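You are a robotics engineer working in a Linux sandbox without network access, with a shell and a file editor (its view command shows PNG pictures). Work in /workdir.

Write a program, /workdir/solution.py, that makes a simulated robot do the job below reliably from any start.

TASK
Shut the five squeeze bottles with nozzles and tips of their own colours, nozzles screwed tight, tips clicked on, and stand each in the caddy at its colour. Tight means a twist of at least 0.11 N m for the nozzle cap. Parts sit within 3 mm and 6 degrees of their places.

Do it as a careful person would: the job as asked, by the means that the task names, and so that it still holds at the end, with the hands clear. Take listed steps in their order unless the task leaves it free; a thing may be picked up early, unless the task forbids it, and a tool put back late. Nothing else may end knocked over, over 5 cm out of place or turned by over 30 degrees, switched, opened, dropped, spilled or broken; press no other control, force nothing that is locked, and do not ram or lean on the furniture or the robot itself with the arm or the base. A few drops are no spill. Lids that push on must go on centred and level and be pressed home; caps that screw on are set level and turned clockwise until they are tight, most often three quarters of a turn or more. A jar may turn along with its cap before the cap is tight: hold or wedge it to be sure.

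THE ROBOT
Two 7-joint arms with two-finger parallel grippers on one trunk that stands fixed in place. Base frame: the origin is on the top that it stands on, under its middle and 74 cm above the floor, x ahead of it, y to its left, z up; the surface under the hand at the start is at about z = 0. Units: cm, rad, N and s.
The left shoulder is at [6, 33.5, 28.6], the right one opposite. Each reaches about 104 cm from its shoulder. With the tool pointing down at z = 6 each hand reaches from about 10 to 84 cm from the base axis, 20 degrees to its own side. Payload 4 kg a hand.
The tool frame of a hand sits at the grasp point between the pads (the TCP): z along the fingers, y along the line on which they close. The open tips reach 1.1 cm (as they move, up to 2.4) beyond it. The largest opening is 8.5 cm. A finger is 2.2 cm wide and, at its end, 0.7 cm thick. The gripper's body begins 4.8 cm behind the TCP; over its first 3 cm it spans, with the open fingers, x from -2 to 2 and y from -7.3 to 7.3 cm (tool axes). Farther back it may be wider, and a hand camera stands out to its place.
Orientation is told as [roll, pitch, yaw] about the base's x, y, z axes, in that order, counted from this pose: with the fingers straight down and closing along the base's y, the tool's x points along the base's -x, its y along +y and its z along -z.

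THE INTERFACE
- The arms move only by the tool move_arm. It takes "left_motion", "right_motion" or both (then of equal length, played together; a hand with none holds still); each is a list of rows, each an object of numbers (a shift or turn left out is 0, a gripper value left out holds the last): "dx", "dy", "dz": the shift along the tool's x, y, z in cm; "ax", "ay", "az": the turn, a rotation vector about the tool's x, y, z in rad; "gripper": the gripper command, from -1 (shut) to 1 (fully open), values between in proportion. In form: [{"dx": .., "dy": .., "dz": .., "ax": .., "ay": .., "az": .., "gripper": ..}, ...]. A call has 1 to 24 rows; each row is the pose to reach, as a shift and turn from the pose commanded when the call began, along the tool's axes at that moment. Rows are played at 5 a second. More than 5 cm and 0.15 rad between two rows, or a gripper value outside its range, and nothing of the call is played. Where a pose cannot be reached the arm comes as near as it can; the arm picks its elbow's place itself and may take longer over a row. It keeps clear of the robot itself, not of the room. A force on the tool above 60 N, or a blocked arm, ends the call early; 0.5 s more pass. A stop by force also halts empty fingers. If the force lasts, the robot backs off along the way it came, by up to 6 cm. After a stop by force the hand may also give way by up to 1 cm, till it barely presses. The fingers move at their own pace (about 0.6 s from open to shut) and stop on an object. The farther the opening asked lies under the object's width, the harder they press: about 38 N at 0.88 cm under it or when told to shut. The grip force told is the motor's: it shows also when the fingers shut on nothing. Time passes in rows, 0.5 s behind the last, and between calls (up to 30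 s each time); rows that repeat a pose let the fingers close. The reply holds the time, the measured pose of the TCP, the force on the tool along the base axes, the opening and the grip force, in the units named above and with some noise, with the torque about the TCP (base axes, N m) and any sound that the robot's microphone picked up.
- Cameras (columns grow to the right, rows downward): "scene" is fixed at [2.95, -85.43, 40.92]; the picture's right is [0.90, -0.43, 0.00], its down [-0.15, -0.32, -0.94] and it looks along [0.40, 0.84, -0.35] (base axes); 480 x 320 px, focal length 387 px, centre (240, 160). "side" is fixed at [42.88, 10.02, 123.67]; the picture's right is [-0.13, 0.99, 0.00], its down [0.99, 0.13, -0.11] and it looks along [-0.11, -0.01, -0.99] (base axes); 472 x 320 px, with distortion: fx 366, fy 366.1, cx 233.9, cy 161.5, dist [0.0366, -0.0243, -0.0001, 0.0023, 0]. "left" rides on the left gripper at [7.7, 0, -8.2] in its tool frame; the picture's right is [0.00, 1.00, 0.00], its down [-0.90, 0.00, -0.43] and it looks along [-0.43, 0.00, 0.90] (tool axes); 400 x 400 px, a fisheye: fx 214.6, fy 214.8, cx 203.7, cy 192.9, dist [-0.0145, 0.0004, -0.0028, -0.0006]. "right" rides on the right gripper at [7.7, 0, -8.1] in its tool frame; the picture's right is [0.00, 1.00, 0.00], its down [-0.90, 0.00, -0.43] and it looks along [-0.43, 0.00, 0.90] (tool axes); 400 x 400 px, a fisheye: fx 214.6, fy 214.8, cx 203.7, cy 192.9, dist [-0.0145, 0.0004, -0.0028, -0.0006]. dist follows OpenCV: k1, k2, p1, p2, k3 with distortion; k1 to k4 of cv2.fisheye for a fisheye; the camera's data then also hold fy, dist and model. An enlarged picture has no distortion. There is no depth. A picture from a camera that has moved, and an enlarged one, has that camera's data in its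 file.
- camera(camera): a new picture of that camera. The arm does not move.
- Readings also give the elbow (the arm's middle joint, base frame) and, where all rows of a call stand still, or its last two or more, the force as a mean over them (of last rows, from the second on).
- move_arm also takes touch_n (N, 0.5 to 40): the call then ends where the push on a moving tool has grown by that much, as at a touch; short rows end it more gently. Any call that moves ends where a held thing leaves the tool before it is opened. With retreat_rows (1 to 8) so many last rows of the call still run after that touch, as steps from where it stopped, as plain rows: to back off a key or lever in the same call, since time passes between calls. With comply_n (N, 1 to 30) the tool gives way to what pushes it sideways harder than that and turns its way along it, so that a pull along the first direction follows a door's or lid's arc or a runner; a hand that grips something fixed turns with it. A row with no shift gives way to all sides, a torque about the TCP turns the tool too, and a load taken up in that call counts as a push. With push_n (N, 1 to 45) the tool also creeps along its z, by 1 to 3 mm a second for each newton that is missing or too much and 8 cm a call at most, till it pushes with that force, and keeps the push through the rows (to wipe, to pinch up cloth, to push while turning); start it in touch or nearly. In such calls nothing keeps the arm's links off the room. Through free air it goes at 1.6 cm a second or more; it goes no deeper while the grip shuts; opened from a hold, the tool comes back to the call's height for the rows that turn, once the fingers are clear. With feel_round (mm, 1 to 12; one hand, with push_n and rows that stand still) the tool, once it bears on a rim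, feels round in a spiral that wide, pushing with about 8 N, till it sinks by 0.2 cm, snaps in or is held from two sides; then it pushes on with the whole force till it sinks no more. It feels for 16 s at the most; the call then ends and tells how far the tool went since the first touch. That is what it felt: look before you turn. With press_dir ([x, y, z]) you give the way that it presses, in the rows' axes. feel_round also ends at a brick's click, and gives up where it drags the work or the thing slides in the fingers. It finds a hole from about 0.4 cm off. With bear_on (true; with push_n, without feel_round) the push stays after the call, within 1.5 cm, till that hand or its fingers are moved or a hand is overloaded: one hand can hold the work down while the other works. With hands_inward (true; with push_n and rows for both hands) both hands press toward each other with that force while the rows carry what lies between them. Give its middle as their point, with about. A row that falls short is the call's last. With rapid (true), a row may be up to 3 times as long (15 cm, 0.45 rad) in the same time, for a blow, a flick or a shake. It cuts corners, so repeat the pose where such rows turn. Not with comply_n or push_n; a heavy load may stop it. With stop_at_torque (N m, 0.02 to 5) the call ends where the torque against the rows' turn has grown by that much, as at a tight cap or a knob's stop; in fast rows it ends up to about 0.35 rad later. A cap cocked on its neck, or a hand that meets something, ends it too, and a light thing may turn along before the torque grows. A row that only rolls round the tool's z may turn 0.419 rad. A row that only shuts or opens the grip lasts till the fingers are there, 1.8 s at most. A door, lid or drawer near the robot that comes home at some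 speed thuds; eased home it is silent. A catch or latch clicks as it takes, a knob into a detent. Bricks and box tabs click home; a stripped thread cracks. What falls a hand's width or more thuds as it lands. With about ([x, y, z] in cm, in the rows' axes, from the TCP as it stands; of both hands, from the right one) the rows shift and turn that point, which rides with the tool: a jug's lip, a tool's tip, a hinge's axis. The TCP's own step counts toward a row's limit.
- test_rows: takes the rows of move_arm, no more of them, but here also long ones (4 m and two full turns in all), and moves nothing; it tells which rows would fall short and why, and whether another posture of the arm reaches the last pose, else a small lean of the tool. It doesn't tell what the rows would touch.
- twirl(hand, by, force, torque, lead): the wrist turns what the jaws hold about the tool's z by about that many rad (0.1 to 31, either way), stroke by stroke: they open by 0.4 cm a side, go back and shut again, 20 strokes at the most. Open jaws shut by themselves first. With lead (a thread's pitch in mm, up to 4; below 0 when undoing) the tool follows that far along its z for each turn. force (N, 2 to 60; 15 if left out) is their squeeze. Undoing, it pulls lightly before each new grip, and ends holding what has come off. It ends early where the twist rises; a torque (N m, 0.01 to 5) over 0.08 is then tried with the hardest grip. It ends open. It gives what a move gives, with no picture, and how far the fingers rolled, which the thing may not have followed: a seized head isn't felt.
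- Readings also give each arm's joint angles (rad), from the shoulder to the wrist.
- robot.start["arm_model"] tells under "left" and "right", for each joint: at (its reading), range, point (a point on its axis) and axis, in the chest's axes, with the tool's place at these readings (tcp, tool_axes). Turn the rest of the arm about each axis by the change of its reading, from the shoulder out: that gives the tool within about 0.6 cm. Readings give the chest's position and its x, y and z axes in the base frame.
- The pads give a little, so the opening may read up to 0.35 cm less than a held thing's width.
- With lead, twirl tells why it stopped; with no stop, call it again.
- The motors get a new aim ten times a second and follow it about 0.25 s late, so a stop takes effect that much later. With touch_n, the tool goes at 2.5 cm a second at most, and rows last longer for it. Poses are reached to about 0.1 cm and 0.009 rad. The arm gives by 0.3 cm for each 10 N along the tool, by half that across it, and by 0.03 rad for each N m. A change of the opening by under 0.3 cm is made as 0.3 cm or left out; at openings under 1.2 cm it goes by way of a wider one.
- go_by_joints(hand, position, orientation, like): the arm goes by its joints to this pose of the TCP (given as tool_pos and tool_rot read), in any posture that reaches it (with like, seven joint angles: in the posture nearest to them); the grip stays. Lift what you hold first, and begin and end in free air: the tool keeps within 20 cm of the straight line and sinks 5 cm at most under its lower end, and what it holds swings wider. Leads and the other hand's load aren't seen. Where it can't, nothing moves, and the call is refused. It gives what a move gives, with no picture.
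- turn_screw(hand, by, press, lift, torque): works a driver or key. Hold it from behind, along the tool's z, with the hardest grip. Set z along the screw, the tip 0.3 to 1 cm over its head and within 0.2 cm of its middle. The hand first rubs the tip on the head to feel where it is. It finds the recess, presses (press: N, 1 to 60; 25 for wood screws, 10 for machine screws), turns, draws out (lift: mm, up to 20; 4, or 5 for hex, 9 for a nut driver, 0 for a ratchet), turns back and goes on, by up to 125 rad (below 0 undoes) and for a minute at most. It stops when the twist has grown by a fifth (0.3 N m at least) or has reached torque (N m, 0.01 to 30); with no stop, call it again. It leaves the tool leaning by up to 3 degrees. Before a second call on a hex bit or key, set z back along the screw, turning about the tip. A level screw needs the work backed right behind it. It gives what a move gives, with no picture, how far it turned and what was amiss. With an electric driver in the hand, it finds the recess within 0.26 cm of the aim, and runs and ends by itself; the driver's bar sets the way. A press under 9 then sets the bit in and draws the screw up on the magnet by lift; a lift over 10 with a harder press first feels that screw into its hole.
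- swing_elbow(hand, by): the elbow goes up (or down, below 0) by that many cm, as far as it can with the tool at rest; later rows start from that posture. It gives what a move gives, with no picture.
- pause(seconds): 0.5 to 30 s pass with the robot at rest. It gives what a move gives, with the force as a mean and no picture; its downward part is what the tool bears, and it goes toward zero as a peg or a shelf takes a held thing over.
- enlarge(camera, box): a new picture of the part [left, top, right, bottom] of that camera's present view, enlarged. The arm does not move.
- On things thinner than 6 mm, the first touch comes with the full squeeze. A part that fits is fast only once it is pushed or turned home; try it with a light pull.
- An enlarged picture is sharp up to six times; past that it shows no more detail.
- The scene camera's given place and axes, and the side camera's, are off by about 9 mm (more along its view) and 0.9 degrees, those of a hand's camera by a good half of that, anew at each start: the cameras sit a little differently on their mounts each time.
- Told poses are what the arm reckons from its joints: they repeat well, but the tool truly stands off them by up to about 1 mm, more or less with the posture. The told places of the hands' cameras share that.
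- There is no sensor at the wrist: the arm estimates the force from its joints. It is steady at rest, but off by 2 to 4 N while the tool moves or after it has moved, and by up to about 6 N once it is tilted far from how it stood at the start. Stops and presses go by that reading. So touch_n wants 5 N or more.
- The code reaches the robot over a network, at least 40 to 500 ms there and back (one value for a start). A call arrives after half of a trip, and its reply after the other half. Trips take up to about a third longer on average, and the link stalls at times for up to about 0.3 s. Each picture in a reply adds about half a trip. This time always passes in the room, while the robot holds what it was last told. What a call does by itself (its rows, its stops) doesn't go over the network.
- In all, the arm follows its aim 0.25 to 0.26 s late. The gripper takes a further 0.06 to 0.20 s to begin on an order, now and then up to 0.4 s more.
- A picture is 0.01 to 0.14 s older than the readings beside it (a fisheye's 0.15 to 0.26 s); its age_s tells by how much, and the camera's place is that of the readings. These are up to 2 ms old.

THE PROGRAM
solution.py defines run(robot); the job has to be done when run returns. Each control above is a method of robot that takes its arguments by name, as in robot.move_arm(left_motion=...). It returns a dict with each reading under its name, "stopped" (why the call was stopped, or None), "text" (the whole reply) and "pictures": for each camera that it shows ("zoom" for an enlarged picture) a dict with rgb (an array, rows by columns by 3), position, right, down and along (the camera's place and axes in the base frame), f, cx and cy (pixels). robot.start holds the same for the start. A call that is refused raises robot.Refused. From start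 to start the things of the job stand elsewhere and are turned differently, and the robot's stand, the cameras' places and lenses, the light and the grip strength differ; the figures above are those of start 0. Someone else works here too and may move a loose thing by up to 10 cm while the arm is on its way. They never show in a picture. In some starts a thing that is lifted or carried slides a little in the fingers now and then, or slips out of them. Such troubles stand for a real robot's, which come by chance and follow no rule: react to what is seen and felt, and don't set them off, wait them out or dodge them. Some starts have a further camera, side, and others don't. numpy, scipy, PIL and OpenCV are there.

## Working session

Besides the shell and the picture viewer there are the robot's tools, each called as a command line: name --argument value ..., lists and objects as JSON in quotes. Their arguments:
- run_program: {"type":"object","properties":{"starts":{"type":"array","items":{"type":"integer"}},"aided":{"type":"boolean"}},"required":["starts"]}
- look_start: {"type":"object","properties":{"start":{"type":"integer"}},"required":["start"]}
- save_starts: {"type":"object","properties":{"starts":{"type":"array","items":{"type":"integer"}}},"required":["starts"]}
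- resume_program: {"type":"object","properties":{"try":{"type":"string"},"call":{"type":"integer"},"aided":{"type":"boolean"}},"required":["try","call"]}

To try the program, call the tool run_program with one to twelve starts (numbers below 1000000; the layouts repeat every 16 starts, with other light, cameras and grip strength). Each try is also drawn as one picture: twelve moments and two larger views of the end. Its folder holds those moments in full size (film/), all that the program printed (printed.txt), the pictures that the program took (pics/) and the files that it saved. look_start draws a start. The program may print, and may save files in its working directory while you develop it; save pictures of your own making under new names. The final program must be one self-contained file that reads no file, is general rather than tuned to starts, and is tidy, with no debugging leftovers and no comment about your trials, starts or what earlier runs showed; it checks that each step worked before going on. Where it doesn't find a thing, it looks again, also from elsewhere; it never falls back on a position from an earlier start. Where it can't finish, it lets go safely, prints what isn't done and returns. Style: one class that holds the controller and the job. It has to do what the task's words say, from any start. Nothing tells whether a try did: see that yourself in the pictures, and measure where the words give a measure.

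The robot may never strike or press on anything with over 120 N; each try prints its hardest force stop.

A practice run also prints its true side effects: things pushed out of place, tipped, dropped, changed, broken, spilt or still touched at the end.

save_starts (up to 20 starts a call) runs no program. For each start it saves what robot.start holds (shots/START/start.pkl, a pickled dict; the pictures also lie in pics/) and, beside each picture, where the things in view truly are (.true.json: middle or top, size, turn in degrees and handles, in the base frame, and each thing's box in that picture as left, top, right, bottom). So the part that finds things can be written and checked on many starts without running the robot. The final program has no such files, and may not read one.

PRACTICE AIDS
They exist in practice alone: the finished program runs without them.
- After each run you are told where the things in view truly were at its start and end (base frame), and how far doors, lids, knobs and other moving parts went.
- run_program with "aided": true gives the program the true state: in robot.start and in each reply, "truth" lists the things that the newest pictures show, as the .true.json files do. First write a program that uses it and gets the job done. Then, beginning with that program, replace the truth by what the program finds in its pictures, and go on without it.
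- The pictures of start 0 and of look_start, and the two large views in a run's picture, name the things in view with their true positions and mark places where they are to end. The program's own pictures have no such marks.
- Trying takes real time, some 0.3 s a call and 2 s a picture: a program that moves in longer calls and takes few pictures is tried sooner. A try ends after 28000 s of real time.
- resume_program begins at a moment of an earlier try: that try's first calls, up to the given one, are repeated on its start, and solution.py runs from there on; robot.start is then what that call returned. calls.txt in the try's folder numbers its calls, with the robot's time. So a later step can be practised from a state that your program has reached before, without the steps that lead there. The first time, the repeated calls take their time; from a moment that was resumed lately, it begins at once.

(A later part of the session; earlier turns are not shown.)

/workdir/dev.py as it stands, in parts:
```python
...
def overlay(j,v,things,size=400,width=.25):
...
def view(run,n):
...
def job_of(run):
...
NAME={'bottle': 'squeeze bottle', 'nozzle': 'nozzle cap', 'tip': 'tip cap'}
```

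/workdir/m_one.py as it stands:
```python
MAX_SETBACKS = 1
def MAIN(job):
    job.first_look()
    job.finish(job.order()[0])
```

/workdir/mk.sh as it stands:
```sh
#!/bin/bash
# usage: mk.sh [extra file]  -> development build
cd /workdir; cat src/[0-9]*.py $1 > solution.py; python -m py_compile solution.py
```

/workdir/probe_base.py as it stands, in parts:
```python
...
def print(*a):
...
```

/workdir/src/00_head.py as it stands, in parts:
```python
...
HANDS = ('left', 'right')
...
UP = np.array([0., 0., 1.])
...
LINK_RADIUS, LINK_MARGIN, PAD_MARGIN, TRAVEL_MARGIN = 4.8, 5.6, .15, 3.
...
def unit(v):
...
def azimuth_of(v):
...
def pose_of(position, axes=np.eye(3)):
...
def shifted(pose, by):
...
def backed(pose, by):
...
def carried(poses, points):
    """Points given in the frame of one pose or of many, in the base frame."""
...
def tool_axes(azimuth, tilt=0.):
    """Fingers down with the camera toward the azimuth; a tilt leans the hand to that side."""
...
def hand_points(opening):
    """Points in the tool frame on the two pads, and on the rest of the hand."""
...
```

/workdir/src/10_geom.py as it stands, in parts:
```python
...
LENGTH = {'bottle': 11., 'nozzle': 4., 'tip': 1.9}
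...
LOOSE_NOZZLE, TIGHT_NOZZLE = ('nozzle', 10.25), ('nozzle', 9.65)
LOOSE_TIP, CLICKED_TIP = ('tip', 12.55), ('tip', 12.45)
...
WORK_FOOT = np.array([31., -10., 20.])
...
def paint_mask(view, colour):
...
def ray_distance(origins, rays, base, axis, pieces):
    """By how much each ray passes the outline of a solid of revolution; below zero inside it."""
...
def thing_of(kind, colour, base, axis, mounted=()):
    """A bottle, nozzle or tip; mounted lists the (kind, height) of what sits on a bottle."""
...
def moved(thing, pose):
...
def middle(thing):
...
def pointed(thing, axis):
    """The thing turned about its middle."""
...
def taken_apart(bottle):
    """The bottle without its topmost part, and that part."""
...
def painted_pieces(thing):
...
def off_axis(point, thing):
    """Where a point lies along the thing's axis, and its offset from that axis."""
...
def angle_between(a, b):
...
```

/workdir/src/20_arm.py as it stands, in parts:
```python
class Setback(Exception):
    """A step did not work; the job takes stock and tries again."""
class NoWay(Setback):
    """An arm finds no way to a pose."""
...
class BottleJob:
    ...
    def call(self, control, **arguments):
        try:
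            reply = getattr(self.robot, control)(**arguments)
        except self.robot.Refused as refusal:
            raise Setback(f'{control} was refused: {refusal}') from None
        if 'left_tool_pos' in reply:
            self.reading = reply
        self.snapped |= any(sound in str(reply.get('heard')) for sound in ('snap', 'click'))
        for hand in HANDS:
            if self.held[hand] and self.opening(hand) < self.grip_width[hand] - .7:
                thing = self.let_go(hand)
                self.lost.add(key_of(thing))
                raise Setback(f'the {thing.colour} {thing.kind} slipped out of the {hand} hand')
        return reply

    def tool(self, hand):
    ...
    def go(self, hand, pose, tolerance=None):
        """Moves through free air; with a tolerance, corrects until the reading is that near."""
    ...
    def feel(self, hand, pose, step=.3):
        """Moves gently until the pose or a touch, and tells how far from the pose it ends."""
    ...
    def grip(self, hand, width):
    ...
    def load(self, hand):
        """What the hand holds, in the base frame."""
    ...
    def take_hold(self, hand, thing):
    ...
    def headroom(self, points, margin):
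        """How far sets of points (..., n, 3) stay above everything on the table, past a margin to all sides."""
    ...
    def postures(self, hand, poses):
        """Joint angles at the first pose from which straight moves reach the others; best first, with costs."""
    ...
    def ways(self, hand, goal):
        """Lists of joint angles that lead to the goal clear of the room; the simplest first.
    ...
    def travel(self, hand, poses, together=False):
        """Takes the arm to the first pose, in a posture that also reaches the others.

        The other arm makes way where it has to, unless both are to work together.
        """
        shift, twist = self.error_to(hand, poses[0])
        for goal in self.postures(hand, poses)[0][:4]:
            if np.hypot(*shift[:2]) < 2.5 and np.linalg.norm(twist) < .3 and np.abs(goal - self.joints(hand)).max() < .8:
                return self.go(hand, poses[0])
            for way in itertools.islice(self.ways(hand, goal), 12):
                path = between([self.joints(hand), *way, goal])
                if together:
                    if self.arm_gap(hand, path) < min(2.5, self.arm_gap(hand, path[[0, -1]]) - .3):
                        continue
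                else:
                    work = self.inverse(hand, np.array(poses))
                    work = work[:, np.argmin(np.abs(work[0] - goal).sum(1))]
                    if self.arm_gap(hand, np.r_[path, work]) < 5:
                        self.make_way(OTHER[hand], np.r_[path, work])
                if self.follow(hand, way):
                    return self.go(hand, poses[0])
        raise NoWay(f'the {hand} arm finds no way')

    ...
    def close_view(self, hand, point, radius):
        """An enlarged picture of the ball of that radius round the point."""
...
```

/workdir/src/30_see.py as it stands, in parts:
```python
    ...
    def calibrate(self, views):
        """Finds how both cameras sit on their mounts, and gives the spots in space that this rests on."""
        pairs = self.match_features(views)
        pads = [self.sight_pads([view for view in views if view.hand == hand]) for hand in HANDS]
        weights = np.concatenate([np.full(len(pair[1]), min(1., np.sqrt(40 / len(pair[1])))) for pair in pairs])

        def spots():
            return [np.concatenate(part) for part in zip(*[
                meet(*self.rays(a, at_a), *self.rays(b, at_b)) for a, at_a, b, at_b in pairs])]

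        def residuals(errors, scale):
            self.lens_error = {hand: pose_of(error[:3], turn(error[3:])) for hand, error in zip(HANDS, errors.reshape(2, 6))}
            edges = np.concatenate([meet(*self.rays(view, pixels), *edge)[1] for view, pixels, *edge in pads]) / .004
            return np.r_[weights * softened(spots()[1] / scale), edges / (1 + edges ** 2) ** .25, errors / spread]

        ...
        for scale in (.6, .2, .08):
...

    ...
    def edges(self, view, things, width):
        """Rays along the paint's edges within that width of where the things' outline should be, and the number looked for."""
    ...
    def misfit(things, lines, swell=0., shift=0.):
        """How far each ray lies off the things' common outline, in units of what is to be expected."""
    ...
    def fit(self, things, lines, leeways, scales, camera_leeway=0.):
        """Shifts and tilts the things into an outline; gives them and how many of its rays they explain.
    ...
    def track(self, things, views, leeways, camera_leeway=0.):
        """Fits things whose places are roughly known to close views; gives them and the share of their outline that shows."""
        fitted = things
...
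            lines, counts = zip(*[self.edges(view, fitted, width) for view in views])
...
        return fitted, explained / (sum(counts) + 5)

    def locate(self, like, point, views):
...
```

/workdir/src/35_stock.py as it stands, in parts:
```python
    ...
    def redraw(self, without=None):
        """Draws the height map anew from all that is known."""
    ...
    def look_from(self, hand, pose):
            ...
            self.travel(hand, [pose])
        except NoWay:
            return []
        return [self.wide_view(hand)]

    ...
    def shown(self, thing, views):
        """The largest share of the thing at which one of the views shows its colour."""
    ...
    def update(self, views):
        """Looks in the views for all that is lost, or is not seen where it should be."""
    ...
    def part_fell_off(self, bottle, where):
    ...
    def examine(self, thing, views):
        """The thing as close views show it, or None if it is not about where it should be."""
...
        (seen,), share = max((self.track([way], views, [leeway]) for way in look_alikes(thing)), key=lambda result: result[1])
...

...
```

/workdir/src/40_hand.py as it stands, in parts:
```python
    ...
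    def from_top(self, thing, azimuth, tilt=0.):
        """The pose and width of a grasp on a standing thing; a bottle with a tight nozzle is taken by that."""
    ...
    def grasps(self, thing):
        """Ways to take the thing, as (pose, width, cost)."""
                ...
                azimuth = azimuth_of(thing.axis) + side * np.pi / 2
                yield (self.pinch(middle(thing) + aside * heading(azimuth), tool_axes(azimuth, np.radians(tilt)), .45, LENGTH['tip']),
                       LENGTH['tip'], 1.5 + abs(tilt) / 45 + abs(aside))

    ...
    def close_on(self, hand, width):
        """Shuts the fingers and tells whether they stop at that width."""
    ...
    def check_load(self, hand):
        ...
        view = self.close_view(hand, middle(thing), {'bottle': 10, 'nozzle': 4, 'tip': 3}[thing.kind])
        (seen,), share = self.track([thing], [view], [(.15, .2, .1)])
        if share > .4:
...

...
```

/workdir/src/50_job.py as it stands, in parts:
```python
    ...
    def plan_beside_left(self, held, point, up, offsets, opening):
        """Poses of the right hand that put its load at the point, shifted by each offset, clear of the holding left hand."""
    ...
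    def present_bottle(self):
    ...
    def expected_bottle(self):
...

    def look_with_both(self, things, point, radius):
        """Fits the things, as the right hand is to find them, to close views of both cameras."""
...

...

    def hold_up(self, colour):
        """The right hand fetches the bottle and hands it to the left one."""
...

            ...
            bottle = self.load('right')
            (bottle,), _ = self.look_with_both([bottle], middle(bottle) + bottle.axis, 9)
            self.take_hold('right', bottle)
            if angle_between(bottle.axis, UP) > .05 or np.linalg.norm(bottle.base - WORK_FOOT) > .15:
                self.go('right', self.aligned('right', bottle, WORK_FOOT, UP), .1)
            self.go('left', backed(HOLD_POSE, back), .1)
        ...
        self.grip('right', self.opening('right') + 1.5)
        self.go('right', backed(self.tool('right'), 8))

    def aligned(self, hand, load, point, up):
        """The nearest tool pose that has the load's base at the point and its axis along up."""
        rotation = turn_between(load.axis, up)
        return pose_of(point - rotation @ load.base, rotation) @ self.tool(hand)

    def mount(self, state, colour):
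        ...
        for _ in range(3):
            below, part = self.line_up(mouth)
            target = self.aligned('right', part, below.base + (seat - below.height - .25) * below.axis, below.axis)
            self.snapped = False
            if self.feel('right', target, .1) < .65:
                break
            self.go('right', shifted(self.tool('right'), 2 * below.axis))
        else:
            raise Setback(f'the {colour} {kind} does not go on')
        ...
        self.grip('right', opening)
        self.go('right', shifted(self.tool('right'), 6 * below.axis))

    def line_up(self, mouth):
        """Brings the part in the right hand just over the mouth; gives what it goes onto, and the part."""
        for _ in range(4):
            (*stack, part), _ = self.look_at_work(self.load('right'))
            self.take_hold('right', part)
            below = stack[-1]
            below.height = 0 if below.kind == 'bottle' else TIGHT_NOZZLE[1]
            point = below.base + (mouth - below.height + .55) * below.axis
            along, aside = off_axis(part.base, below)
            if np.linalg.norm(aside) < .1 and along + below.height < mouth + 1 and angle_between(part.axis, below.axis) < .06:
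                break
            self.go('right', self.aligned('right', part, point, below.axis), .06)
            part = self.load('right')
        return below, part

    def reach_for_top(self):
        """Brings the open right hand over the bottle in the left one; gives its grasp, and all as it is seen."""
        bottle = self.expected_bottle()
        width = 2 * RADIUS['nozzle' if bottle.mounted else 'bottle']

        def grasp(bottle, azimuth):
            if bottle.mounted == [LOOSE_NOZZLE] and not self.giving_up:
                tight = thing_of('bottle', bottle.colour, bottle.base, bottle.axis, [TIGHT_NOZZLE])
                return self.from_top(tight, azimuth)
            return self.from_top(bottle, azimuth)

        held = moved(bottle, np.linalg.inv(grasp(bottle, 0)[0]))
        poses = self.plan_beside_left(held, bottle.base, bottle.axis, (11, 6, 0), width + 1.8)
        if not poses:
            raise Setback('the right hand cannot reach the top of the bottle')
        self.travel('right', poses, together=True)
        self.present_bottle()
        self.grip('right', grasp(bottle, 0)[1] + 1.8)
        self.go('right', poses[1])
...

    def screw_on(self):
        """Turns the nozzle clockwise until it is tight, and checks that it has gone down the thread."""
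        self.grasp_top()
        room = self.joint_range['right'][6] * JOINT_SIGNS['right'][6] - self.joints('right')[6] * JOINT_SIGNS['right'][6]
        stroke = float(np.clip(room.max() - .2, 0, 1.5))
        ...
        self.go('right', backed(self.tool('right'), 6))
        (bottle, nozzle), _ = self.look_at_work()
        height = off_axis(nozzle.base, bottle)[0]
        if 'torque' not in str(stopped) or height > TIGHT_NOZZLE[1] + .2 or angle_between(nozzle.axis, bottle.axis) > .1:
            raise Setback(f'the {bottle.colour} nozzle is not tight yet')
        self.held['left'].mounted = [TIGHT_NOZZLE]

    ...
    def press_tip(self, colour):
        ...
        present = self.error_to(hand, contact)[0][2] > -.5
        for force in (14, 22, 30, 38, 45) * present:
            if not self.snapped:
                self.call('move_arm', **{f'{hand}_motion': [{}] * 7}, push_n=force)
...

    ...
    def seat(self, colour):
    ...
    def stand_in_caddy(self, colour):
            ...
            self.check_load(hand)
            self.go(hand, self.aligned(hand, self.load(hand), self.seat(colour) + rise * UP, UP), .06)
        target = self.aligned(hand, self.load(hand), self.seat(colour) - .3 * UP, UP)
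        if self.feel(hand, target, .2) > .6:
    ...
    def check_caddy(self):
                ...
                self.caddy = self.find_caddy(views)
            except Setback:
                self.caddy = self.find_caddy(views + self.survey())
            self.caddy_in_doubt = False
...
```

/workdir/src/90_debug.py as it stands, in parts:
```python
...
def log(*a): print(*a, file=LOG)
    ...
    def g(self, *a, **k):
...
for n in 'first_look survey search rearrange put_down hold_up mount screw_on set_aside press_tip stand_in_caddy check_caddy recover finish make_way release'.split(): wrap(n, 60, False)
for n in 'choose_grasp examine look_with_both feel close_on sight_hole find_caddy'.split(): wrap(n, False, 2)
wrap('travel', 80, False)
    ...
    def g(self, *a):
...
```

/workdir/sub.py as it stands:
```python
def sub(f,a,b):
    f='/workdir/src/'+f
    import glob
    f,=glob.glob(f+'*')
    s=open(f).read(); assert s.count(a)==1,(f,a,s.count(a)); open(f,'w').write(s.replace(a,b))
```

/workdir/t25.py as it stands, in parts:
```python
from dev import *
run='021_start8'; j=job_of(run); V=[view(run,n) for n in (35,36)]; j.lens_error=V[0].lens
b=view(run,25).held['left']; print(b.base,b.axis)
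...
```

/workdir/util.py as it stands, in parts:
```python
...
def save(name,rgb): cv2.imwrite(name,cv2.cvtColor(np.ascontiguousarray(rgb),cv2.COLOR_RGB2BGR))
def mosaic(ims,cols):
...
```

View /workdir/v/a.png

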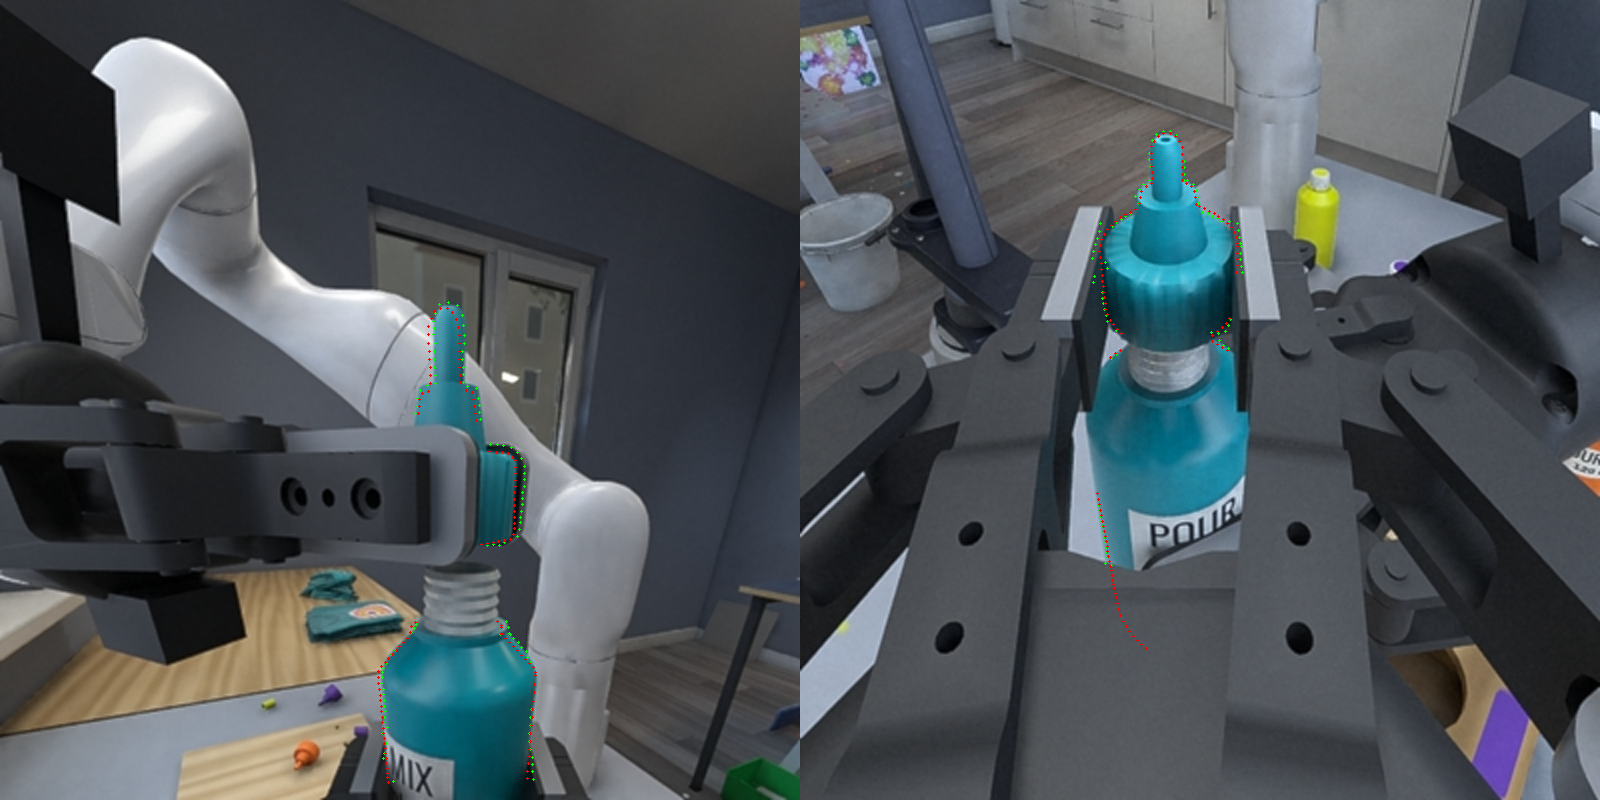

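```bash
cd /workdir && export OMP_NUM_THREADS=1 OPENBLAS_NUM_THREADS=1 && python - <<'E'
from sub import sub
sub('30','''    def misfit(things, lines, swell=0., shift=0.):
        """How far each ray lies off the things' common outline, in units of what is to be expected."""
        origins, rays, pixel = lines[:, :3] + lines[:, 7:] * shift, lines[:, 3:6], lines[:, 6]
        distance = np.min([ray_distance(origins, rays, t.base, t.axis, painted_pieces(t)) for t in things], 0)
        return (distance - pixel * swell) / (.03 + .8 * pixel)
''','''    def misfit(things, lines, swells=np.zeros((1, 2)), shift=0.):
        """How far each ray lies off the things' common outline, in units of what is to be expected."""
        origins, rays, pixel, left = lines[:, :3] + lines[:, 7:] * shift, lines[:, 3:6], lines[:, 6], lines[:, 7].astype(int)
        distances = [ray_distance(origins, rays, t.base, t.axis, painted_pieces(t)) for t in things]
        return np.min(distances - swells[:, left], 0) / (.03 + .8 * pixel)
''')
sub('30','''        spread = np.r_[np.repeat(leeways, (2, 1, 2), 1).ravel(), [camera_leeway] * 3 * bool(camera_leeway), .6]
        weight = min(1., np.sqrt(100 / (1 + len(lines))))

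        def placed(x):
            out = [moved(pointed(thing, unit(frame @ [*change[3:], 1])), pose_of(frame @ change[:3]))
                   for thing, frame, change in zip(things, frames, x[:5 * len(things)].reshape(-1, 5))]
            return out, (x[-1], x[-4:-1] if camera_leeway else 0.)
''','''        spread = np.r_[np.repeat([[*leeway, SWELL] for leeway in leeways], (2, 1, 2, 2), 1).ravel(), [camera_leeway] * 3 * bool(camera_leeway)]
        weight = min(1., np.sqrt(POINTS / (1 + len(lines))))

        def placed(x):
            changes = x[:7 * len(things)].reshape(-1, 7)
            out = [moved(pointed(thing, unit(frame @ [*change[3:5], 1])), pose_of(frame @ change[:3]))
                   for thing, frame, change in zip(things, frames, changes)]
            return out, (changes[:, 5:], x[-3:] if camera_leeway else 0.)
''')
sub('30','''        fitted, flaws = placed(x)
''','''        fitted, flaws = placed(x)
        self.flaws = flaws
''')
sub('10','TIP_SEAM = 1.22','TIP_SEAM = 1.22\nSWELL, POINTS = .03, 40')
E
cat > t24.py <<'E'
from dev import *
import dev,re
dev.SWELL=float(sys.argv[1]); dev.POINTS=float(sys.argv[2]); tilt=float(sys.argv[3]); E=[]
for run in ('021_start5','021_start8','021_start0','021_start2'):
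  j=job_of(run); L=open(f'runs/{run}/log.txt').read()
  pairs=[tuple(map(int,m)) for m in re.findall(r'look_with_both.*\[v(\d+), v(\d+)\]\]',L)]
  held=None
  for ns in pairs:
    V=[view(run,n) for n in ns]; j.lens_error=V[0].lens
    if not V[0].held['left']: continue
    T=V[0].hands[0][0]
    if held is None: held=moved(pointed(V[0].held['left'],UP),np.linalg.inv(T))
    held.mounted=[TIGHT_NOZZLE if m[1]==9.7 else m for m in V[0].held['left'].mounted]
    b=moved(held,T); ex=[V[0].held['right']] if V[0].held['right'] else []
    tr=lambda t: min([u for u in V[1].truth if u['name']==NAME[t.kind]],key=lambda u:np.linalg.norm(u['centre']-middle(t)))
    tb=tr(b); tn=tr(Record(kind='nozzle',base=b.base+10*UP,axis=UP))
    ta=unit(np.subtract(tn['centre'],tb['centre'])) if b.mounted else UP
    th=[b]+ex if ex else taken_apart(b)
    f,sh=j.track(th,V,[(.04,.3,tilt if ex else .1),(.3,.4,.08)],.12)
    e0=f[0].base+5.5*f[0].axis-tb['centre']; e1=f[1].base+LENGTH[f[1].kind]/2*f[1].axis-tr(f[1])['centre']
    top=(f[0].base+11.65*f[0].axis-tn['centre']) if b.mounted and (ex or len(b.mounted)>1) else f[0].base+11*f[0].axis-tb['centre']-5.5*ta
    E.append([bool(ex),np.hypot(*(e1-top)[:2]),np.hypot(*(f[0].axis[:2]-ta[:2])),np.hypot(*e1[:2])])
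    if len(sys.argv)>4: print(run[-1],ns,tb['tilt'],'%.2f'%sh,'tilt',f[0].axis[:2]-ta[:2],f[1].kind[0],e1,'rel',e1-top,'swell',j.flaws[0].ravel(),j.flaws[1])
    held=moved(thing_of('bottle',b.colour,f[0].base,f[0].axis),np.linalg.inv(T))
E=np.array(E); np.set_printoptions(precision=3)
for k in (1,0): print(sys.argv[1:4],k,'mean',E[E[:,0]==k,1:].mean(0),'max',E[E[:,0]==k,1:].max(0))
E
python t24.py .04 40 .02 v & python t24.py .04 15 .02 > o1; python t24.py .08 40 .01 >>o1; wait; cat o1
```

```text
5 (25, 26) 0 0.67 tilt [-0.01 -0.01] n [-0.1   0.06  0.1 ] rel [-0.07  0.05 -0.11] swell [ 0.01 -0.01  0.    0.01] [0.09 0.01 0.1 ]
5 (27, 28) 0 0.71 tilt [-0.01 -0.01] n [-0.02  0.03 -0.  ] rel [ 0.01  0.01 -0.21] swell [ 0.01 -0.02  0.01  0.  ] [ 0.08 -0.01  0.12]
5 (29, 30) 0 0.72 tilt [-0.01 -0.01] n [-0.04 -0.03 -0.02] rel [ 0.   -0.03 -0.22] swell [ 0.02 -0.01  0.01  0.01] [ 0.08 -0.03  0.13]
5 (31, 32) 1 0.77 tilt [-0.   -0.01] n [-0.04  0.05 -0.12] rel [-0.02  0.03 -0.14] swell [-0.   -0.01 -0.    0.02] [ 0.05 -0.02  0.04]
5 (33, 34) 15 0.63 tilt [-0.01 -0.04] n [-0.42 -0.81 -0.1 ] rel [-0.36 -0.71 -0.06] swell [ 0.01 -0.02 -0.02  0.08] [ 0.02 -0.09 -0.  ]
8 (25, 26) 1 0.68 tilt [ 0.01 -0.01] n [ 0.09 -0.05  0.04] rel [ 0.04 -0.06 -0.16] swell [-0.   -0.01  0.02  0.03] [ 0.02 -0.   -0.04]
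8 (27, 28) 1 0.70 tilt [ 0.02 -0.01] n [ 0.11 -0.03  0.11] rel [ 0.02 -0.01 -0.13] swell [-0.   -0.01  0.02  0.02] [ 0.03 -0.02 -0.04]
8 (29, 30) 0 0.67 tilt [ 0.02 -0.01] n [0.05 0.01 0.03] rel [-0.04  0.13 -0.26] swell [-0.   -0.01  0.02  0.03] [ 0.03 -0.   -0.02]
8 (31, 32) 0 0.69 tilt [ 0.02 -0.02] n [ 0.07 -0.03  0.13] rel [-0.03  0.11 -0.13] swell [ 0.01 -0.01  0.02  0.02] [ 0.03 -0.03 -0.07]
8 (33, 34) 0 0.70 tilt [ 0.02 -0.02] n [ 0.08 -0.04  0.12] rel [-0.04  0.12 -0.17] swell [ 0.01 -0.02  0.02  0.02] [ 0.06 -0.05 -0.05]
8 (35, 36) 0 0.71 tilt [ 0.02 -0.02] n [ 0.01 -0.03  0.07] rel [-0.11  0.14 -0.21] swell [ 0.   -0.01  0.03  0.02] [ 0.05 -0.05 -0.05]
8 (37, 38) 0 0.77 tilt [ 0.01 -0.  ] n [-0.   -0.    0.07] rel [-0.03 -0.07 -0.21] swell [ 0.01 -0.02 -0.02  0.03] [-0.04  0.04 -0.09]
8 (39, 40) 1 0.81 tilt [0.   0.01] n [ 0.03 -0.07  0.26] rel [ 0.05 -0.01 -0.04] swell [-0.01 -0.01 -0.01  0.02] [-0.02  0.01  0.03]
8 (44, 45) 1 0.74 tilt [ 0.01 -0.  ] t [-0.15 -0.01  0.12] rel [-0.12  0.13 -0.08] swell [ 0.02  0.01 -0.01  0.  ] [-0.04  0.02 -0.02]
8 (46, 47) 1 0.74 tilt [ 0.01 -0.  ] t [-0.1   0.04  0.19] rel [-0.09  0.18  0.  ] swell [ 0.01  0.01  0.   -0.  ] [-0.05  0.02 -0.04]
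8 (48, 49) 2 0.84 tilt [0.   0.01] t [-0.04 -0.16  0.26] rel [-0.05 -0.08 -0.01] swell [-0.    0.02 -0.01 -0.  ] [-0.03  0.01  0.02]
0 (25, 26) 0 0.66 tilt [0.02 0.01] n [-0.05  0.06  0.1 ] rel [-0.08  0.03 -0.13] swell [-0.   -0.01 -0.    0.  ] [ 0.12 -0.01  0.06]
0 (27, 28) 0 0.70 tilt [0.02 0.02] n [0.02 0.09 0.09] rel [-0.07  0.02 -0.12] swell [ 0.   -0.01  0.01  0.  ] [ 0.11 -0.03  0.02]
0 (29, 30) 0 0.72 tilt [0.02 0.02] n [-0.03  0.06  0.08] rel [-0.09 -0.03 -0.09] swell [ 0.01 -0.01  0.    0.  ] [ 0.12 -0.04  0.01]
0 (31, 32) 0 0.75 tilt [0.   0.03] n [-0.05  0.11  0.05] rel [ 0.03 -0.11 -0.08] swell [ 0.   -0.02  0.    0.01] [ 0.1   0.01 -0.  ]
0 (33, 34) 4 0.83 tilt [-0.01  0.02] n [-0.09  0.09  0.06] rel [ 0.03  0.   -0.09] swell [-0.01 -0.02 -0.01  0.01] [0.08 0.01 0.01]
0 (35, 36) 4 0.78 tilt [0.02 0.02] n [-0.03  0.13  0.07] rel [-0.09  0.   -0.14] swell [-0.01 -0.02 -0.01  0.01] [ 0.11 -0.02  0.01]
0 (37, 38) 11 0.82 tilt [-0.01  0.01] n [-0.08  0.04  0.04] rel [-0.   -0.1  -0.09] swell [-0.01 -0.03 -0.02  0.01] [0.09 0.   0.02]
2 (25, 26) 0 0.68 tilt [-0.  0.] n [0.06 0.01 0.06] rel [ 0.01 -0.09 -0.05] swell [ 0.02 -0.01  0.02  0.02] [ 0.01 -0.01  0.05]
2 (27, 28) 0 0.74 tilt [-0.    0.01] n [0.07 0.02 0.08] rel [ 0.01 -0.09 -0.06] swell [ 0.01 -0.01  0.02  0.02] [ 0.01 -0.    0.08]
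2 (29, 30) 0 0.72 tilt [0.   0.01] n [0.07 0.05 0.12] rel [ 0.01 -0.08 -0.02] swell [ 0.01 -0.01  0.02  0.02] [-0.   -0.02  0.08]
2 (31, 32) 2 0.84 tilt [-0. -0.] n [ 0.02  0.02 -0.03] rel [ 0.   -0.04 -0.17] swell [ 0.02 -0.01 -0.    0.04] [-0.05 -0.   -0.  ]
2 (33, 34) 0 0.85 tilt [0.03 0.01] n [ 0.17 -0.07  0.11] rel [-0.06 -0.11 -0.06] swell [-0.   -0.02 -0.    0.03] [-0.   -0.03  0.09]
2 (38, 39) 1 0.71 tilt [ 0.02 -0.  ] t [0.05 0.03 0.06] rel [-0.09  0.03 -0.01] swell [-0.    0.01 -0.01 -0.01] [-0.02 -0.01  0.02]
2 (40, 41) 1 0.70 tilt [ 0.02 -0.  ] t [0.07 0.02 0.22] rel [-0.09  0.01  0.21] swell [ 0.    0.01 -0.   -0.  ] [-0.   -0.   -0.02]
2 (42, 43) 1 0.69 tilt [0.02 0.  ] t [0.11 0.06 0.18] rel [-0.07  0.03  0.17] swell [-0.    0.02  0.01 -0.  ] [-0.   -0.01 -0.02]
2 (44, 45) 1 0.71 tilt [0.03 0.01] t [0.13 0.03 0.11] rel [-0.08 -0.03  0.06] swell [ 0.    0.01  0.01 -0.  ] [ 0.   -0.01 -0.01]
2 (46, 47) 1 0.79 tilt [0.   0.02] t [0.11 0.   0.03] rel [ 0.05 -0.07  0.05] swell [-0.01  0.02 -0.01  0.02] [-0.01 -0.01 -0.02]
['.04', '40', '.02'] 1 mean [0.097 0.019 0.085] max [0.202 0.031 0.153]
['.04', '40', '.02'] 0 mean [0.136 0.018 0.168] max [0.8   0.036 0.911]
['.04', '15', '.02'] 1 mean [0.094 0.015 0.083] max [0.187 0.032 0.147]
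['.04', '15', '.02'] 0 mean [0.211 0.02  0.26 ] max [1.676 0.04  1.844]
['.08', '40', '.01'] 1 mean [0.087 0.011 0.081] max [0.188 0.023 0.153]
['.08', '40', '.01'] 0 mean [0.171 0.017 0.209] max [1.198 0.043 1.373]
```

```bash
cd /workdir && export OMP_NUM_THREADS=1 OPENBLAS_NUM_THREADS=1 && cat >> dev.py <<'E'
def state(run,n):
    j=job_of(run); vars(j).update(pickle.load(open(f'/workdir/runs/{run}/views/state{n}.pkl','rb'))); j.redraw(); return j
E
cat > t26.py <<'E'
from dev import *
j=state('021_start0',217); t=j.things['tip','teal']; print(t.base,t.axis)
j.redraw(without=('tip','teal'))
for pose,w,c in j.grasps(t):
    if w>1.5: continue
    path=np.array([backed(pose,by) for by in (0,1,2.5,5,8,12)]); pads,body=hand_points(w+.6)
    poses=[backed(pose,12),backed(pose,5),pose,shifted(pose,10*UP)]
    held=moved(t,np.linalg.inv(pose))
    if c<1.2: print('%.2f'%c,pose[:3,0],'pads %.2f body %.2f'%(j.headroom(carried(path,pads),PAD_MARGIN).min(),j.headroom(carried(path,body),.7).min()),len(j.postures('right',poses)[0]),held.axis)
H=j.heights[350:520,350:560]; save('v/a.png',np.hstack([cv2.resize(np.uint8(np.clip(H,0,12)*21),None,fx=3,fy=3,interpolation=0)[...,None].repeat(3,2),cv2.resize(view('021_start0',39).rgb,(510,510)),cv2.resize(view('021_start0',41).rgb,(510,510))]))
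E
python t26.py; grep -A12 'put_down right, False' runs/021_start0/log.txt | cut -c1-200 | head -5; sed -n '232,236p' runs/021_start0/calls.txt
```

```text
[ 55.7  -15.15   0.65] [ 0.8 -0.6  0. ]
1.00 [ 0.56 -0.43  0.71] pads -3.92 body -9.51 11 [0.71 0.   0.71]
0.67 [ 0.69 -0.52  0.5 ] pads -2.06 body -10.38 15 [ 0.87 -0.    0.5 ]
0.33 [ 0.77 -0.58  0.26] pads 0.07 body -10.90 0 [0.97 0.   0.26]
0.00 [ 0.8 -0.6  0. ] pads 0.07 body -12.25 0 [ 1. -0.  0.]
0.33 [ 0.77 -0.58 -0.26] pads 0.07 body -12.29 23 [ 0.97  0.   -0.26]
0.67 [ 0.69 -0.52 -0.5 ] pads 0.07 body -12.39 0 [ 0.87 -0.   -0.5 ]
1.00 [ 0.56 -0.43 -0.71] pads 0.06 body -14.63 0 [ 0.71  0.   -0.71]
0.97 [-0.69  0.52  0.5 ] pads 0.07 body -12.39 0 [-0.87 -0.   -0.5 ]
0.63 [-0.77  0.58  0.26] pads 0.07 body -12.29 21 [-0.97 -0.   -0.26]
0.30 [-0.8  0.6  0. ] pads 0.07 body -12.25 0 [-1. -0.  0.]
0.63 [-0.77  0.58 -0.26] pads 0.07 body -10.90 0 [-0.97 -0.    0.26]
0.97 [-0.69  0.52 -0.5 ] pads -2.06 body -10.38 15 [-0.87 -0.    0.5 ]
1.02 [ 0.69 -0.52  0.5 ] pads -0.84 body -10.63 14 [ 0.87 -0.    0.5 ]
0.68 [ 0.77 -0.58  0.26] pads 0.07 body -11.21 0 [0.97 0.   0.26]
0.35 [ 0.8 -0.6  0. ] pads 0.07 body -12.25 0 [ 1. -0.  0.]
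0.68 [ 0.77 -0.58 -0.26] pads 0.07 body -10.85 23 [ 0.97  0.   -0.26]
1.02 [ 0.69 -0.52 -0.5 ] pads 0.07 body -8.34 0 [ 0.87 -0.   -0.5 ]
0.98 [-0.77  0.58  0.26] pads 0.07 body -10.85 21 [-0.97 -0.   -0.26]
0.65 [-0.8  0.6  0. ] pads 0.07 body -12.25 0 [-1. -0.  0.]
0.98 [-0.77  0.58 -0.26] pads 0.07 body -11.21 0 [-0.97 -0.    0.26]
1.03 [ 0.77 -0.58  0.26] pads 0.07 body -10.90 21 [0.97 0.   0.26]
0.70 [ 0.8 -0.6  0. ] pads 0.07 body -11.90 0 [ 1. -0.  0.]
1.03 [ 0.77 -0.58 -0.26] pads 0.07 body -12.30 23 [ 0.97  0.   -0.26]
1.00 [-0.8  0.6  0. ] pads 0.07 body -11.91 0 [-1. -0.  0.]
1.05 [ 0.8 -0.6  0. ] pads 0.07 body -11.73 0 [ 1. -0.  0.]
434s #233    put_down right, False
434s #233     travel right, [<[27.57 -3.23  6.75] x[-0.92  0.38  0.  ] z[-0.  0. -1.]>, <[27.57 -3.23
#235 !! the teal tip slipped out of the right hand
Traceback (most recent call last):
  File "solution.py", line 1918, in run
232 434.3 s pause
233 434.5 s enlarge
234 436.7 s move_arm
235 441.2 s go_by_joints
236 445.4 s move_arm
```

View /workdir/v/a.png

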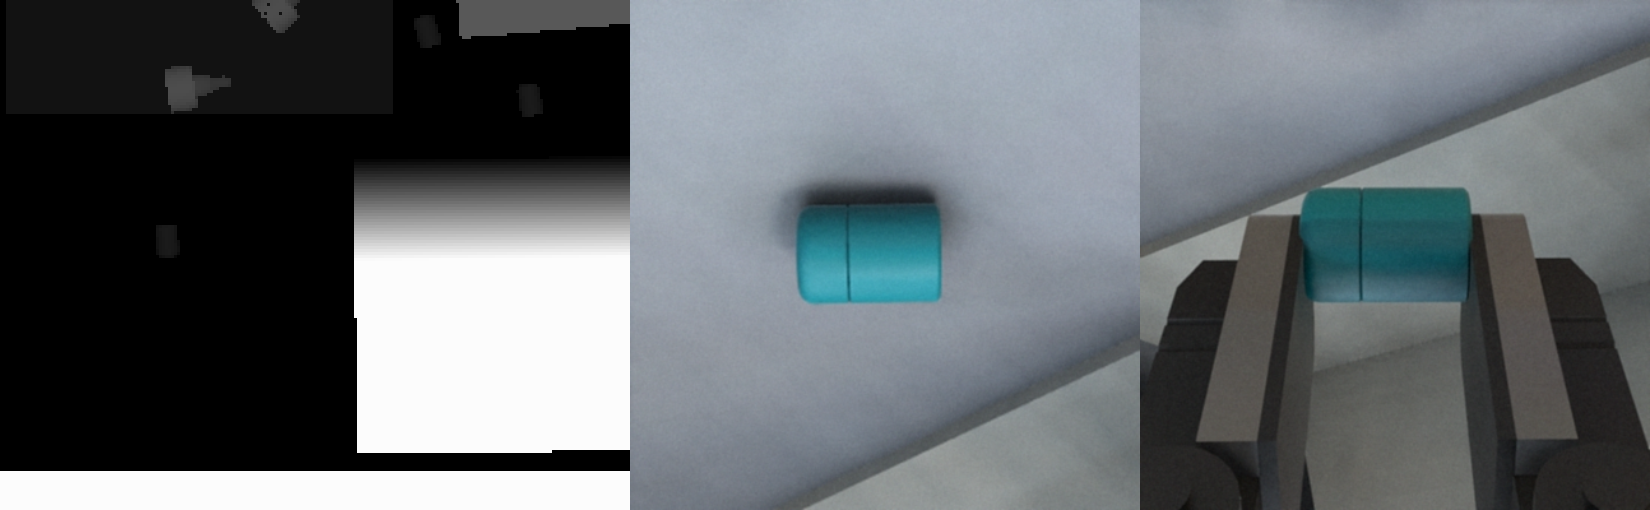

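```bash
cd /workdir && export OMP_NUM_THREADS=1 OPENBLAS_NUM_THREADS=1 && python - <<'E'
from sub import sub
sub('30','''        self.flaws = flaws
''','')
sub('10','\nSWELL, POINTS = .03, 40','')
sub('30','[[*leeway, SWELL] for','[[*leeway, .04] for')
sub('30','np.sqrt(POINTS /','np.sqrt(40 /')
sub('30','''        """Fits things whose places are roughly known to close views; gives them and the share of their outline that shows."""
        fitted = things
        for width, scales in ((.3 + np.max(leeways), (3.,)), (.45, (3., 1.5)), (.25, (3., 1.))):
            lines, counts = zip(*[self.edges(view, fitted, width) for view in views])
            fitted, explained = self.fit(things, np.concatenate(lines), leeways, scales, camera_leeway)
        return fitted, explained / (sum(counts) + 5)
''','''        """Fits things whose places are known to close views; gives them and the share of their outline that shows.

        They are taken to lie far beyond their leeway only where that explains the views clearly better.
        """
        def attempt(slack, widths):
            fitted = things
            for width in widths:
                lines, counts = zip(*[self.edges(view, fitted, width) for view in views])
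                fitted, explained = self.fit(things, np.concatenate(lines), slack * np.array(leeways), (3., .5 + 2 * width), camera_leeway)
            return fitted, explained / (sum(counts) + 5)

        near, far = attempt(1, (.55, .35, .25)), attempt(5, (1.2, .8, .45, .25))
        return far if far[1] > near[1] + .07 else near
''')
sub('35','leeway = .5, .5, .01 if abs(thing.axis[2]) == 1 else .15','leeway = .3, .3, .003 if abs(thing.axis[2]) == 1 else .06')
sub('40','[(.15, .2, .1)]','[(.1, .15, .03)]')
sub('20',"raise Setback(f'{control} was refused","raise NoWay(f'{control} was refused")
sub('20','''            except Setback:
                return False''','''            except NoWay:
                return False''')
sub('20','''            for way in itertools.islice(self.ways(hand, goal), 12):
''','''            refusals = 0
            for way in itertools.islice(self.ways(hand, goal), 12):
''')
sub('20','''                    return self.go(hand, poses[0])
        raise NoWay''','''                    return self.go(hand, poses[0])
                refusals += 1
                if refusals > 3:
                    break
        raise NoWay''')
s=open('src/50_job.py').read()
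a=s.index('    def look_with_both'); b=s.index('    def hold_up')
s=s[:a]+'''    def look_with_both(self, point, radius):
        return [self.close_view(hand, point, radius) for hand in HANDS]

    def fit_to_both(self, things, views, leeways):
        """The things as the right hand is to find them."""
        fitted, share = self.track(things, views, leeways, camera_leeway=.12)
        if share < .35:
            raise Setback(f'the {things[0].colour} bottle does not look as it should')
        return fitted

    def look_at_work(self):
        """Looks at the bottle in the left hand; gives the part that the right hand holds over it, or else its topmost part.

        The pads keep the bottle's middle in place, but it may turn between them.
        """
        bottle, part = self.load('left'), self.held['right'] and self.load('right')
        mounted, leeways = bottle.mounted, [(.04, .2, .015), (.2, .2, .03)]
        views = self.look_with_both(bottle.base + 11.5 * bottle.axis, 6)
        if part:
            bottle, part = self.fit_to_both([bottle, part], views, leeways)
        else:
            bottle, = self.fit_to_both([bottle], views, [(.04, .2, .04)])
            if mounted:
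                bottle, part = self.fit_to_both(taken_apart(bottle), views, leeways)
        bottle.mounted = mounted
        self.take_hold('left', bottle)
        if mounted and not self.held['right']:
            height, aside = off_axis(part.base, bottle)
            if self.shown(part, views[:1]) < .7 or np.linalg.norm(aside) > .6 or abs(height - mounted[-1][1]) > 1.2:
                if mounted[-1] in (LOOSE_NOZZLE, LOOSE_TIP):
                    self.part_fell_off(self.held['left'], WORK_FOOT)
                raise Setback(f'the {part.colour} {part.kind} is not on the bottle')
        return part

'''+s[b:]
a=s.index('    def line_up'); b=s.index('    def screw_on')
s=s[:a]+'''    def line_up(self, mouth):
        """Brings the part in the right hand just over the mouth at that height on the bottle."""
        for _ in range(4):
            part = self.look_at_work()
            self.take_hold('right', part)
            bottle = self.load('left')
            along, aside = off_axis(part.base, bottle)
            if np.linalg.norm(aside) < .12 and along < mouth + 1 and angle_between(part.axis, bottle.axis) < .06:
                break
            self.go('right', self.aligned('right', bottle.base + (mouth + .55) * bottle.axis, bottle.axis), .06)

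    def grasp_top(self, by_nozzle):
        """The right hand takes hold of the bottle in the left one from above, by its nozzle or by its body."""
        def grasp(bottle, azimuth=0.):
            return self.from_top(thing_of('bottle', bottle.colour, bottle.base, bottle.axis,
                                          [TIGHT_NOZZLE] if by_nozzle else bottle.mounted), azimuth)

        bottle = self.expected_bottle()
        pose, width = grasp(bottle)
        poses = self.plan_beside_left(moved(bottle, np.linalg.inv(pose)), bottle.base, bottle.axis, (11, 6, 0), width + 1.8)
        if not poses:
            raise Setback('the right hand cannot reach the top of the bottle')
        self.travel('right', poses, together=True)
        self.present_bottle()
        self.grip('right', width + 1.8)
        self.go('right', poses[1])
        self.look_at_work()
        pose = grasp(self.load('left'), azimuth_of(self.tool('right')[:3, 0]))[0]
        self.go('right', backed(pose, 5), .08)
        if self.feel('right', pose, .4) > .3 or not self.close_on('right', width):
            raise Setback('the right hand did not get hold of the top of the bottle')

'''+s[b:]
open('src/50_job.py','w').write(s)
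sub('50','''            (bottle,), _ = self.look_with_both([bottle], middle(bottle) + bottle.axis, 9)
''','''            bottle, = self.fit_to_both([bottle], self.look_with_both(middle(bottle) + bottle.axis, 9), [(.1, .1, .015)])
''')
sub('50',"self.aligned('right', bottle, WORK_FOOT, UP)","self.aligned('right', WORK_FOOT, UP)")
sub('50','''        self.go('right', backed(self.tool('right'), 8))

    def aligned(self, hand, load, point, up):
        """The nearest tool pose that has the load's base at the point and its axis along up."""
''','''        self.go('right', backed(self.tool('right'), 8))
        self.look_at_work()

    def aligned(self, hand, point, up):
        """The nearest tool pose that has the load's base at the point and its axis along up."""
        load = self.load(hand)
''')
sub('50','''            below, part = self.line_up(mouth)
            target = self.aligned('right', part, below.base + (seat - below.height - .25) * below.axis, below.axis)
            self.snapped = False
            if self.feel('right', target, .1) < .65:
                break
            self.go('right', shifted(self.tool('right'), 2 * below.axis))
''','''            self.line_up(mouth)
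            bottle, self.snapped = self.load('left'), False
            if self.feel('right', self.aligned('right', bottle.base + (seat - .25) * bottle.axis, bottle.axis), .1) < .62 * (mouth - seat):
                break
            self.go('right', shifted(self.tool('right'), 1.5 * bottle.axis))
''')
sub('50',"shifted(self.tool('right'), 6 * below.axis)","shifted(self.tool('right'), 6 * bottle.axis)")
sub('50','''        self.grasp_top()
        room''','''        self.grasp_top(by_nozzle=True)
        room''')
sub('50','''        (bottle, nozzle), _ = self.look_at_work()
        height = off_axis(nozzle.base, bottle)[0]
        if 'torque' not in str(stopped) or height > TIGHT_NOZZLE[1] + .2 or angle_between(nozzle.axis, bottle.axis) > .1:
''','''        nozzle, bottle = self.look_at_work(), self.load('left')
        height = off_axis(nozzle.base, bottle)[0]
        if 'torque' not in str(stopped) or height > TIGHT_NOZZLE[1] + .2 or angle_between(nozzle.axis, bottle.axis) > .12:
''')
sub('50','''        self.grasp_top()
        self.take_hold''','''        self.grasp_top(by_nozzle=TIGHT_NOZZLE in self.held['left'].mounted)
        self.take_hold''')
sub('50','(14, 22, 30, 38, 45) * present:\n            if not self.snapped:','(14, 22, 30, 38, 45):\n            if present and not self.snapped:')
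sub('50',"self.aligned(hand, self.load(hand), self.seat(colour) + rise","self.aligned(hand, self.seat(colour) + rise")
sub('50',"self.aligned(hand, self.load(hand), self.seat(colour) - .3","self.aligned(hand, self.seat(colour) - .3")
sub('90','choose_grasp examine look_with_both','choose_grasp examine fit_to_both')
sub('40',"tool_axes(azimuth, np.radians(tilt)), .45, LENGTH","tool_axes(azimuth, np.radians(tilt)), .55, LENGTH")
E
cat > t24.py <<'E'
from dev import *
import dev,re
E=[]
for run in ('021_start5','021_start8','021_start0','021_start2'):
  j=job_of(run); L=open(f'runs/{run}/log.txt').read()
  pairs=[tuple(map(int,m)) for m in re.findall(r'look_with_both.*\[v(\d+), v(\d+)\]\]',L)]
  held=None
  for ns in pairs:
    V=[view(run,n) for n in ns]; j.lens_error=V[0].lens
    if not V[0].held['left']: continue
    tools=dict(zip(HANDS,[h[0] for h in V[1].hands])); j.tool=lambda h:tools[h]; j.look_with_both=lambda *a:V
    if held is None: held=moved(pointed(V[0].held['left'],UP),np.linalg.inv(tools['left']))
    held.mounted=[TIGHT_NOZZLE if m[1]==9.7 else m for m in V[0].held['left'].mounted]
    j.held={'left':held,'right':V[0].held['right'] and moved(V[0].held['right'],np.linalg.inv(tools['right']))}
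    t0=time.time()
    try: p=j.look_at_work()
    except Setback as e: print(ns,e); continue
    b=j.load('left'); ex=j.held['right']; held=j.held['left']
    tr=lambda t: min([u for u in V[1].truth if u['name']==NAME[t.kind]],key=lambda u:np.linalg.norm(u['centre']-middle(t)))
    tb=tr(b); tn=tr(Record(kind='nozzle',base=b.base+10*UP,axis=UP))
    ta=unit(np.subtract(tn['centre'],tb['centre'])) if b.mounted else UP
    e1=p.base+LENGTH[p.kind]/2*p.axis-tr(p)['centre']
    top=(b.base+11.65*b.axis-tn['centre']) if b.mounted and (ex or len(b.mounted)>1) else b.base+11*b.axis-tb['centre']-5.5*ta
    E.append([bool(ex),np.hypot(*(e1-top)[:2]),np.hypot(*(b.axis[:2]-ta[:2])),np.hypot(*e1[:2])])
    if not ex: print(run[-1],ns,tb['tilt'],'tilt',b.axis[:2]-ta[:2],p.kind[0],e1,'rel',e1-top,'h %.2f'%off_axis(p.base,b)[0],'ang %.2f'%angle_between(p.axis,b.axis),'%.1fs'%(time.time()-t0))
E=np.array(E); np.set_printoptions(precision=3)
for k in (1,0): print(k,'mean',E[E[:,0]==k,1:].mean(0),'max',E[E[:,0]==k,1:].max(0))
E
python t24.py; ./mk.sh m_one.py
```

```text
5 (31, 32) 1 tilt [-0. -0.] n [-0.05  0.04 -0.14] rel [-0.02  0.01 -0.13] h 10.17 ang 0.01 1.2s
5 (33, 34) 15 tilt [-0.01 -0.03] n [-0.1   0.03 -0.12] rel [-0.01  0.11 -0.01] h 10.24 ang 0.00 1.4s
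8 (37, 38) 0 tilt [0.01 0.  ] n [0.01 0.06 0.06] rel [ 0.01 -0.01 -0.18] h 10.12 ang 0.00 1.1s
8 (39, 40) 1 tilt [0.02 0.01] n [ 0.09 -0.03  0.35] rel [-0.02 -0.    0.05] h 9.65 ang 0.01 1.2s
8 (48, 49) 2 tilt [0.   0.01] t [-0.04 -0.16  0.27] rel [-0.05 -0.07 -0.01] h 12.59 ang 0.00 1.2s
0 (31, 32) 0 tilt [0.01 0.01] n [-0.05  0.11  0.06] rel [-0.   -0.02 -0.08] h 10.12 ang 0.01 1.3s
0 (33, 34) 4 tilt [0.01 0.02] n [-0.11  0.09 -0.02] rel [-0.    0.01  0.12] h 9.83 ang 0.01 1.3s
0 (35, 36) 4 tilt [0.02 0.01] n [-0.05  0.15 -0.02] rel [-0.06  0.03  0.03] h 9.74 ang 0.01 1.3s
0 (37, 38) 11 tilt [-0.    0.01] n [-0.01  0.17  0.07] rel [0.05 0.02 0.12] h 9.83 ang 0.01 1.1s
2 (31, 32) 2 tilt [ 0.   -0.01] n [ 0.02  0.01 -0.05] rel [-0.01 -0.03 -0.16] h 10.15 ang 0.00 1.0s
(33, 34) the teal nozzle is not on the bottle
2 (46, 47) 1 tilt [-0.    0.01] t [0.1  0.01 0.03] rel [ 0.05 -0.04  0.04] h 12.64 ang 0.01 1.2s
1 mean [0.096 0.016 0.083] max [0.189 0.024 0.14 ]
0 mean [0.047 0.016 0.11 ] max [0.11  0.034 0.167]
```

```bash
cd /workdir && export OMP_NUM_THREADS=1 OPENBLAS_NUM_THREADS=1 && cat > t25.py <<'E'
from dev import *
run='021_start2'; j=job_of(run); V=[view(run,n) for n in (33,34)]; j.lens_error=V[0].lens
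b=V[0].held['left']
for m in (LOOSE_NOZZLE,TIGHT_NOZZLE):
    b.mounted=[m]
    (f,),s=j.track([b],V,[(.04,.2,.04)],.12); print(f.base,f.axis,s)
    (g,p),s=j.track(taken_apart(f),V,[(.04,.2,.015),(.2,.2,.03)],.12); print(g.base,g.axis,off_axis(p.base,g),s,j.shown(p,V[:1]),j.shown(p,V[1:]))
save('v/a.png',mosaic([overlay(j,v,[g,p]) for v in V]+[V[0].rgb*paint_mask(V[0],'teal')[...,None]],3))
E
python t25.py
```

```text
[ 30.85 -10.06  19.99] [0.03 0.01 1.  ] 0.5691413610403994
[ 30.87 -10.07  20.19] [0.02 0.   1.  ] (np.float64(9.637747725951515), array([-0.04, -0.03,  0.  ])) 0.819277233671588 0.75 0.9602272727272727
[ 30.89 -10.03  20.11] [ 0.01 -0.    1.  ] 0.7907789015926295
[ 30.9  -10.06  20.15] [ 0.01 -0.    1.  ] (np.float64(9.5700852014217), array([-0.  , -0.01,  0.  ])) 0.8487431960880104 0.8977272727272727 0.9602272727272727
```

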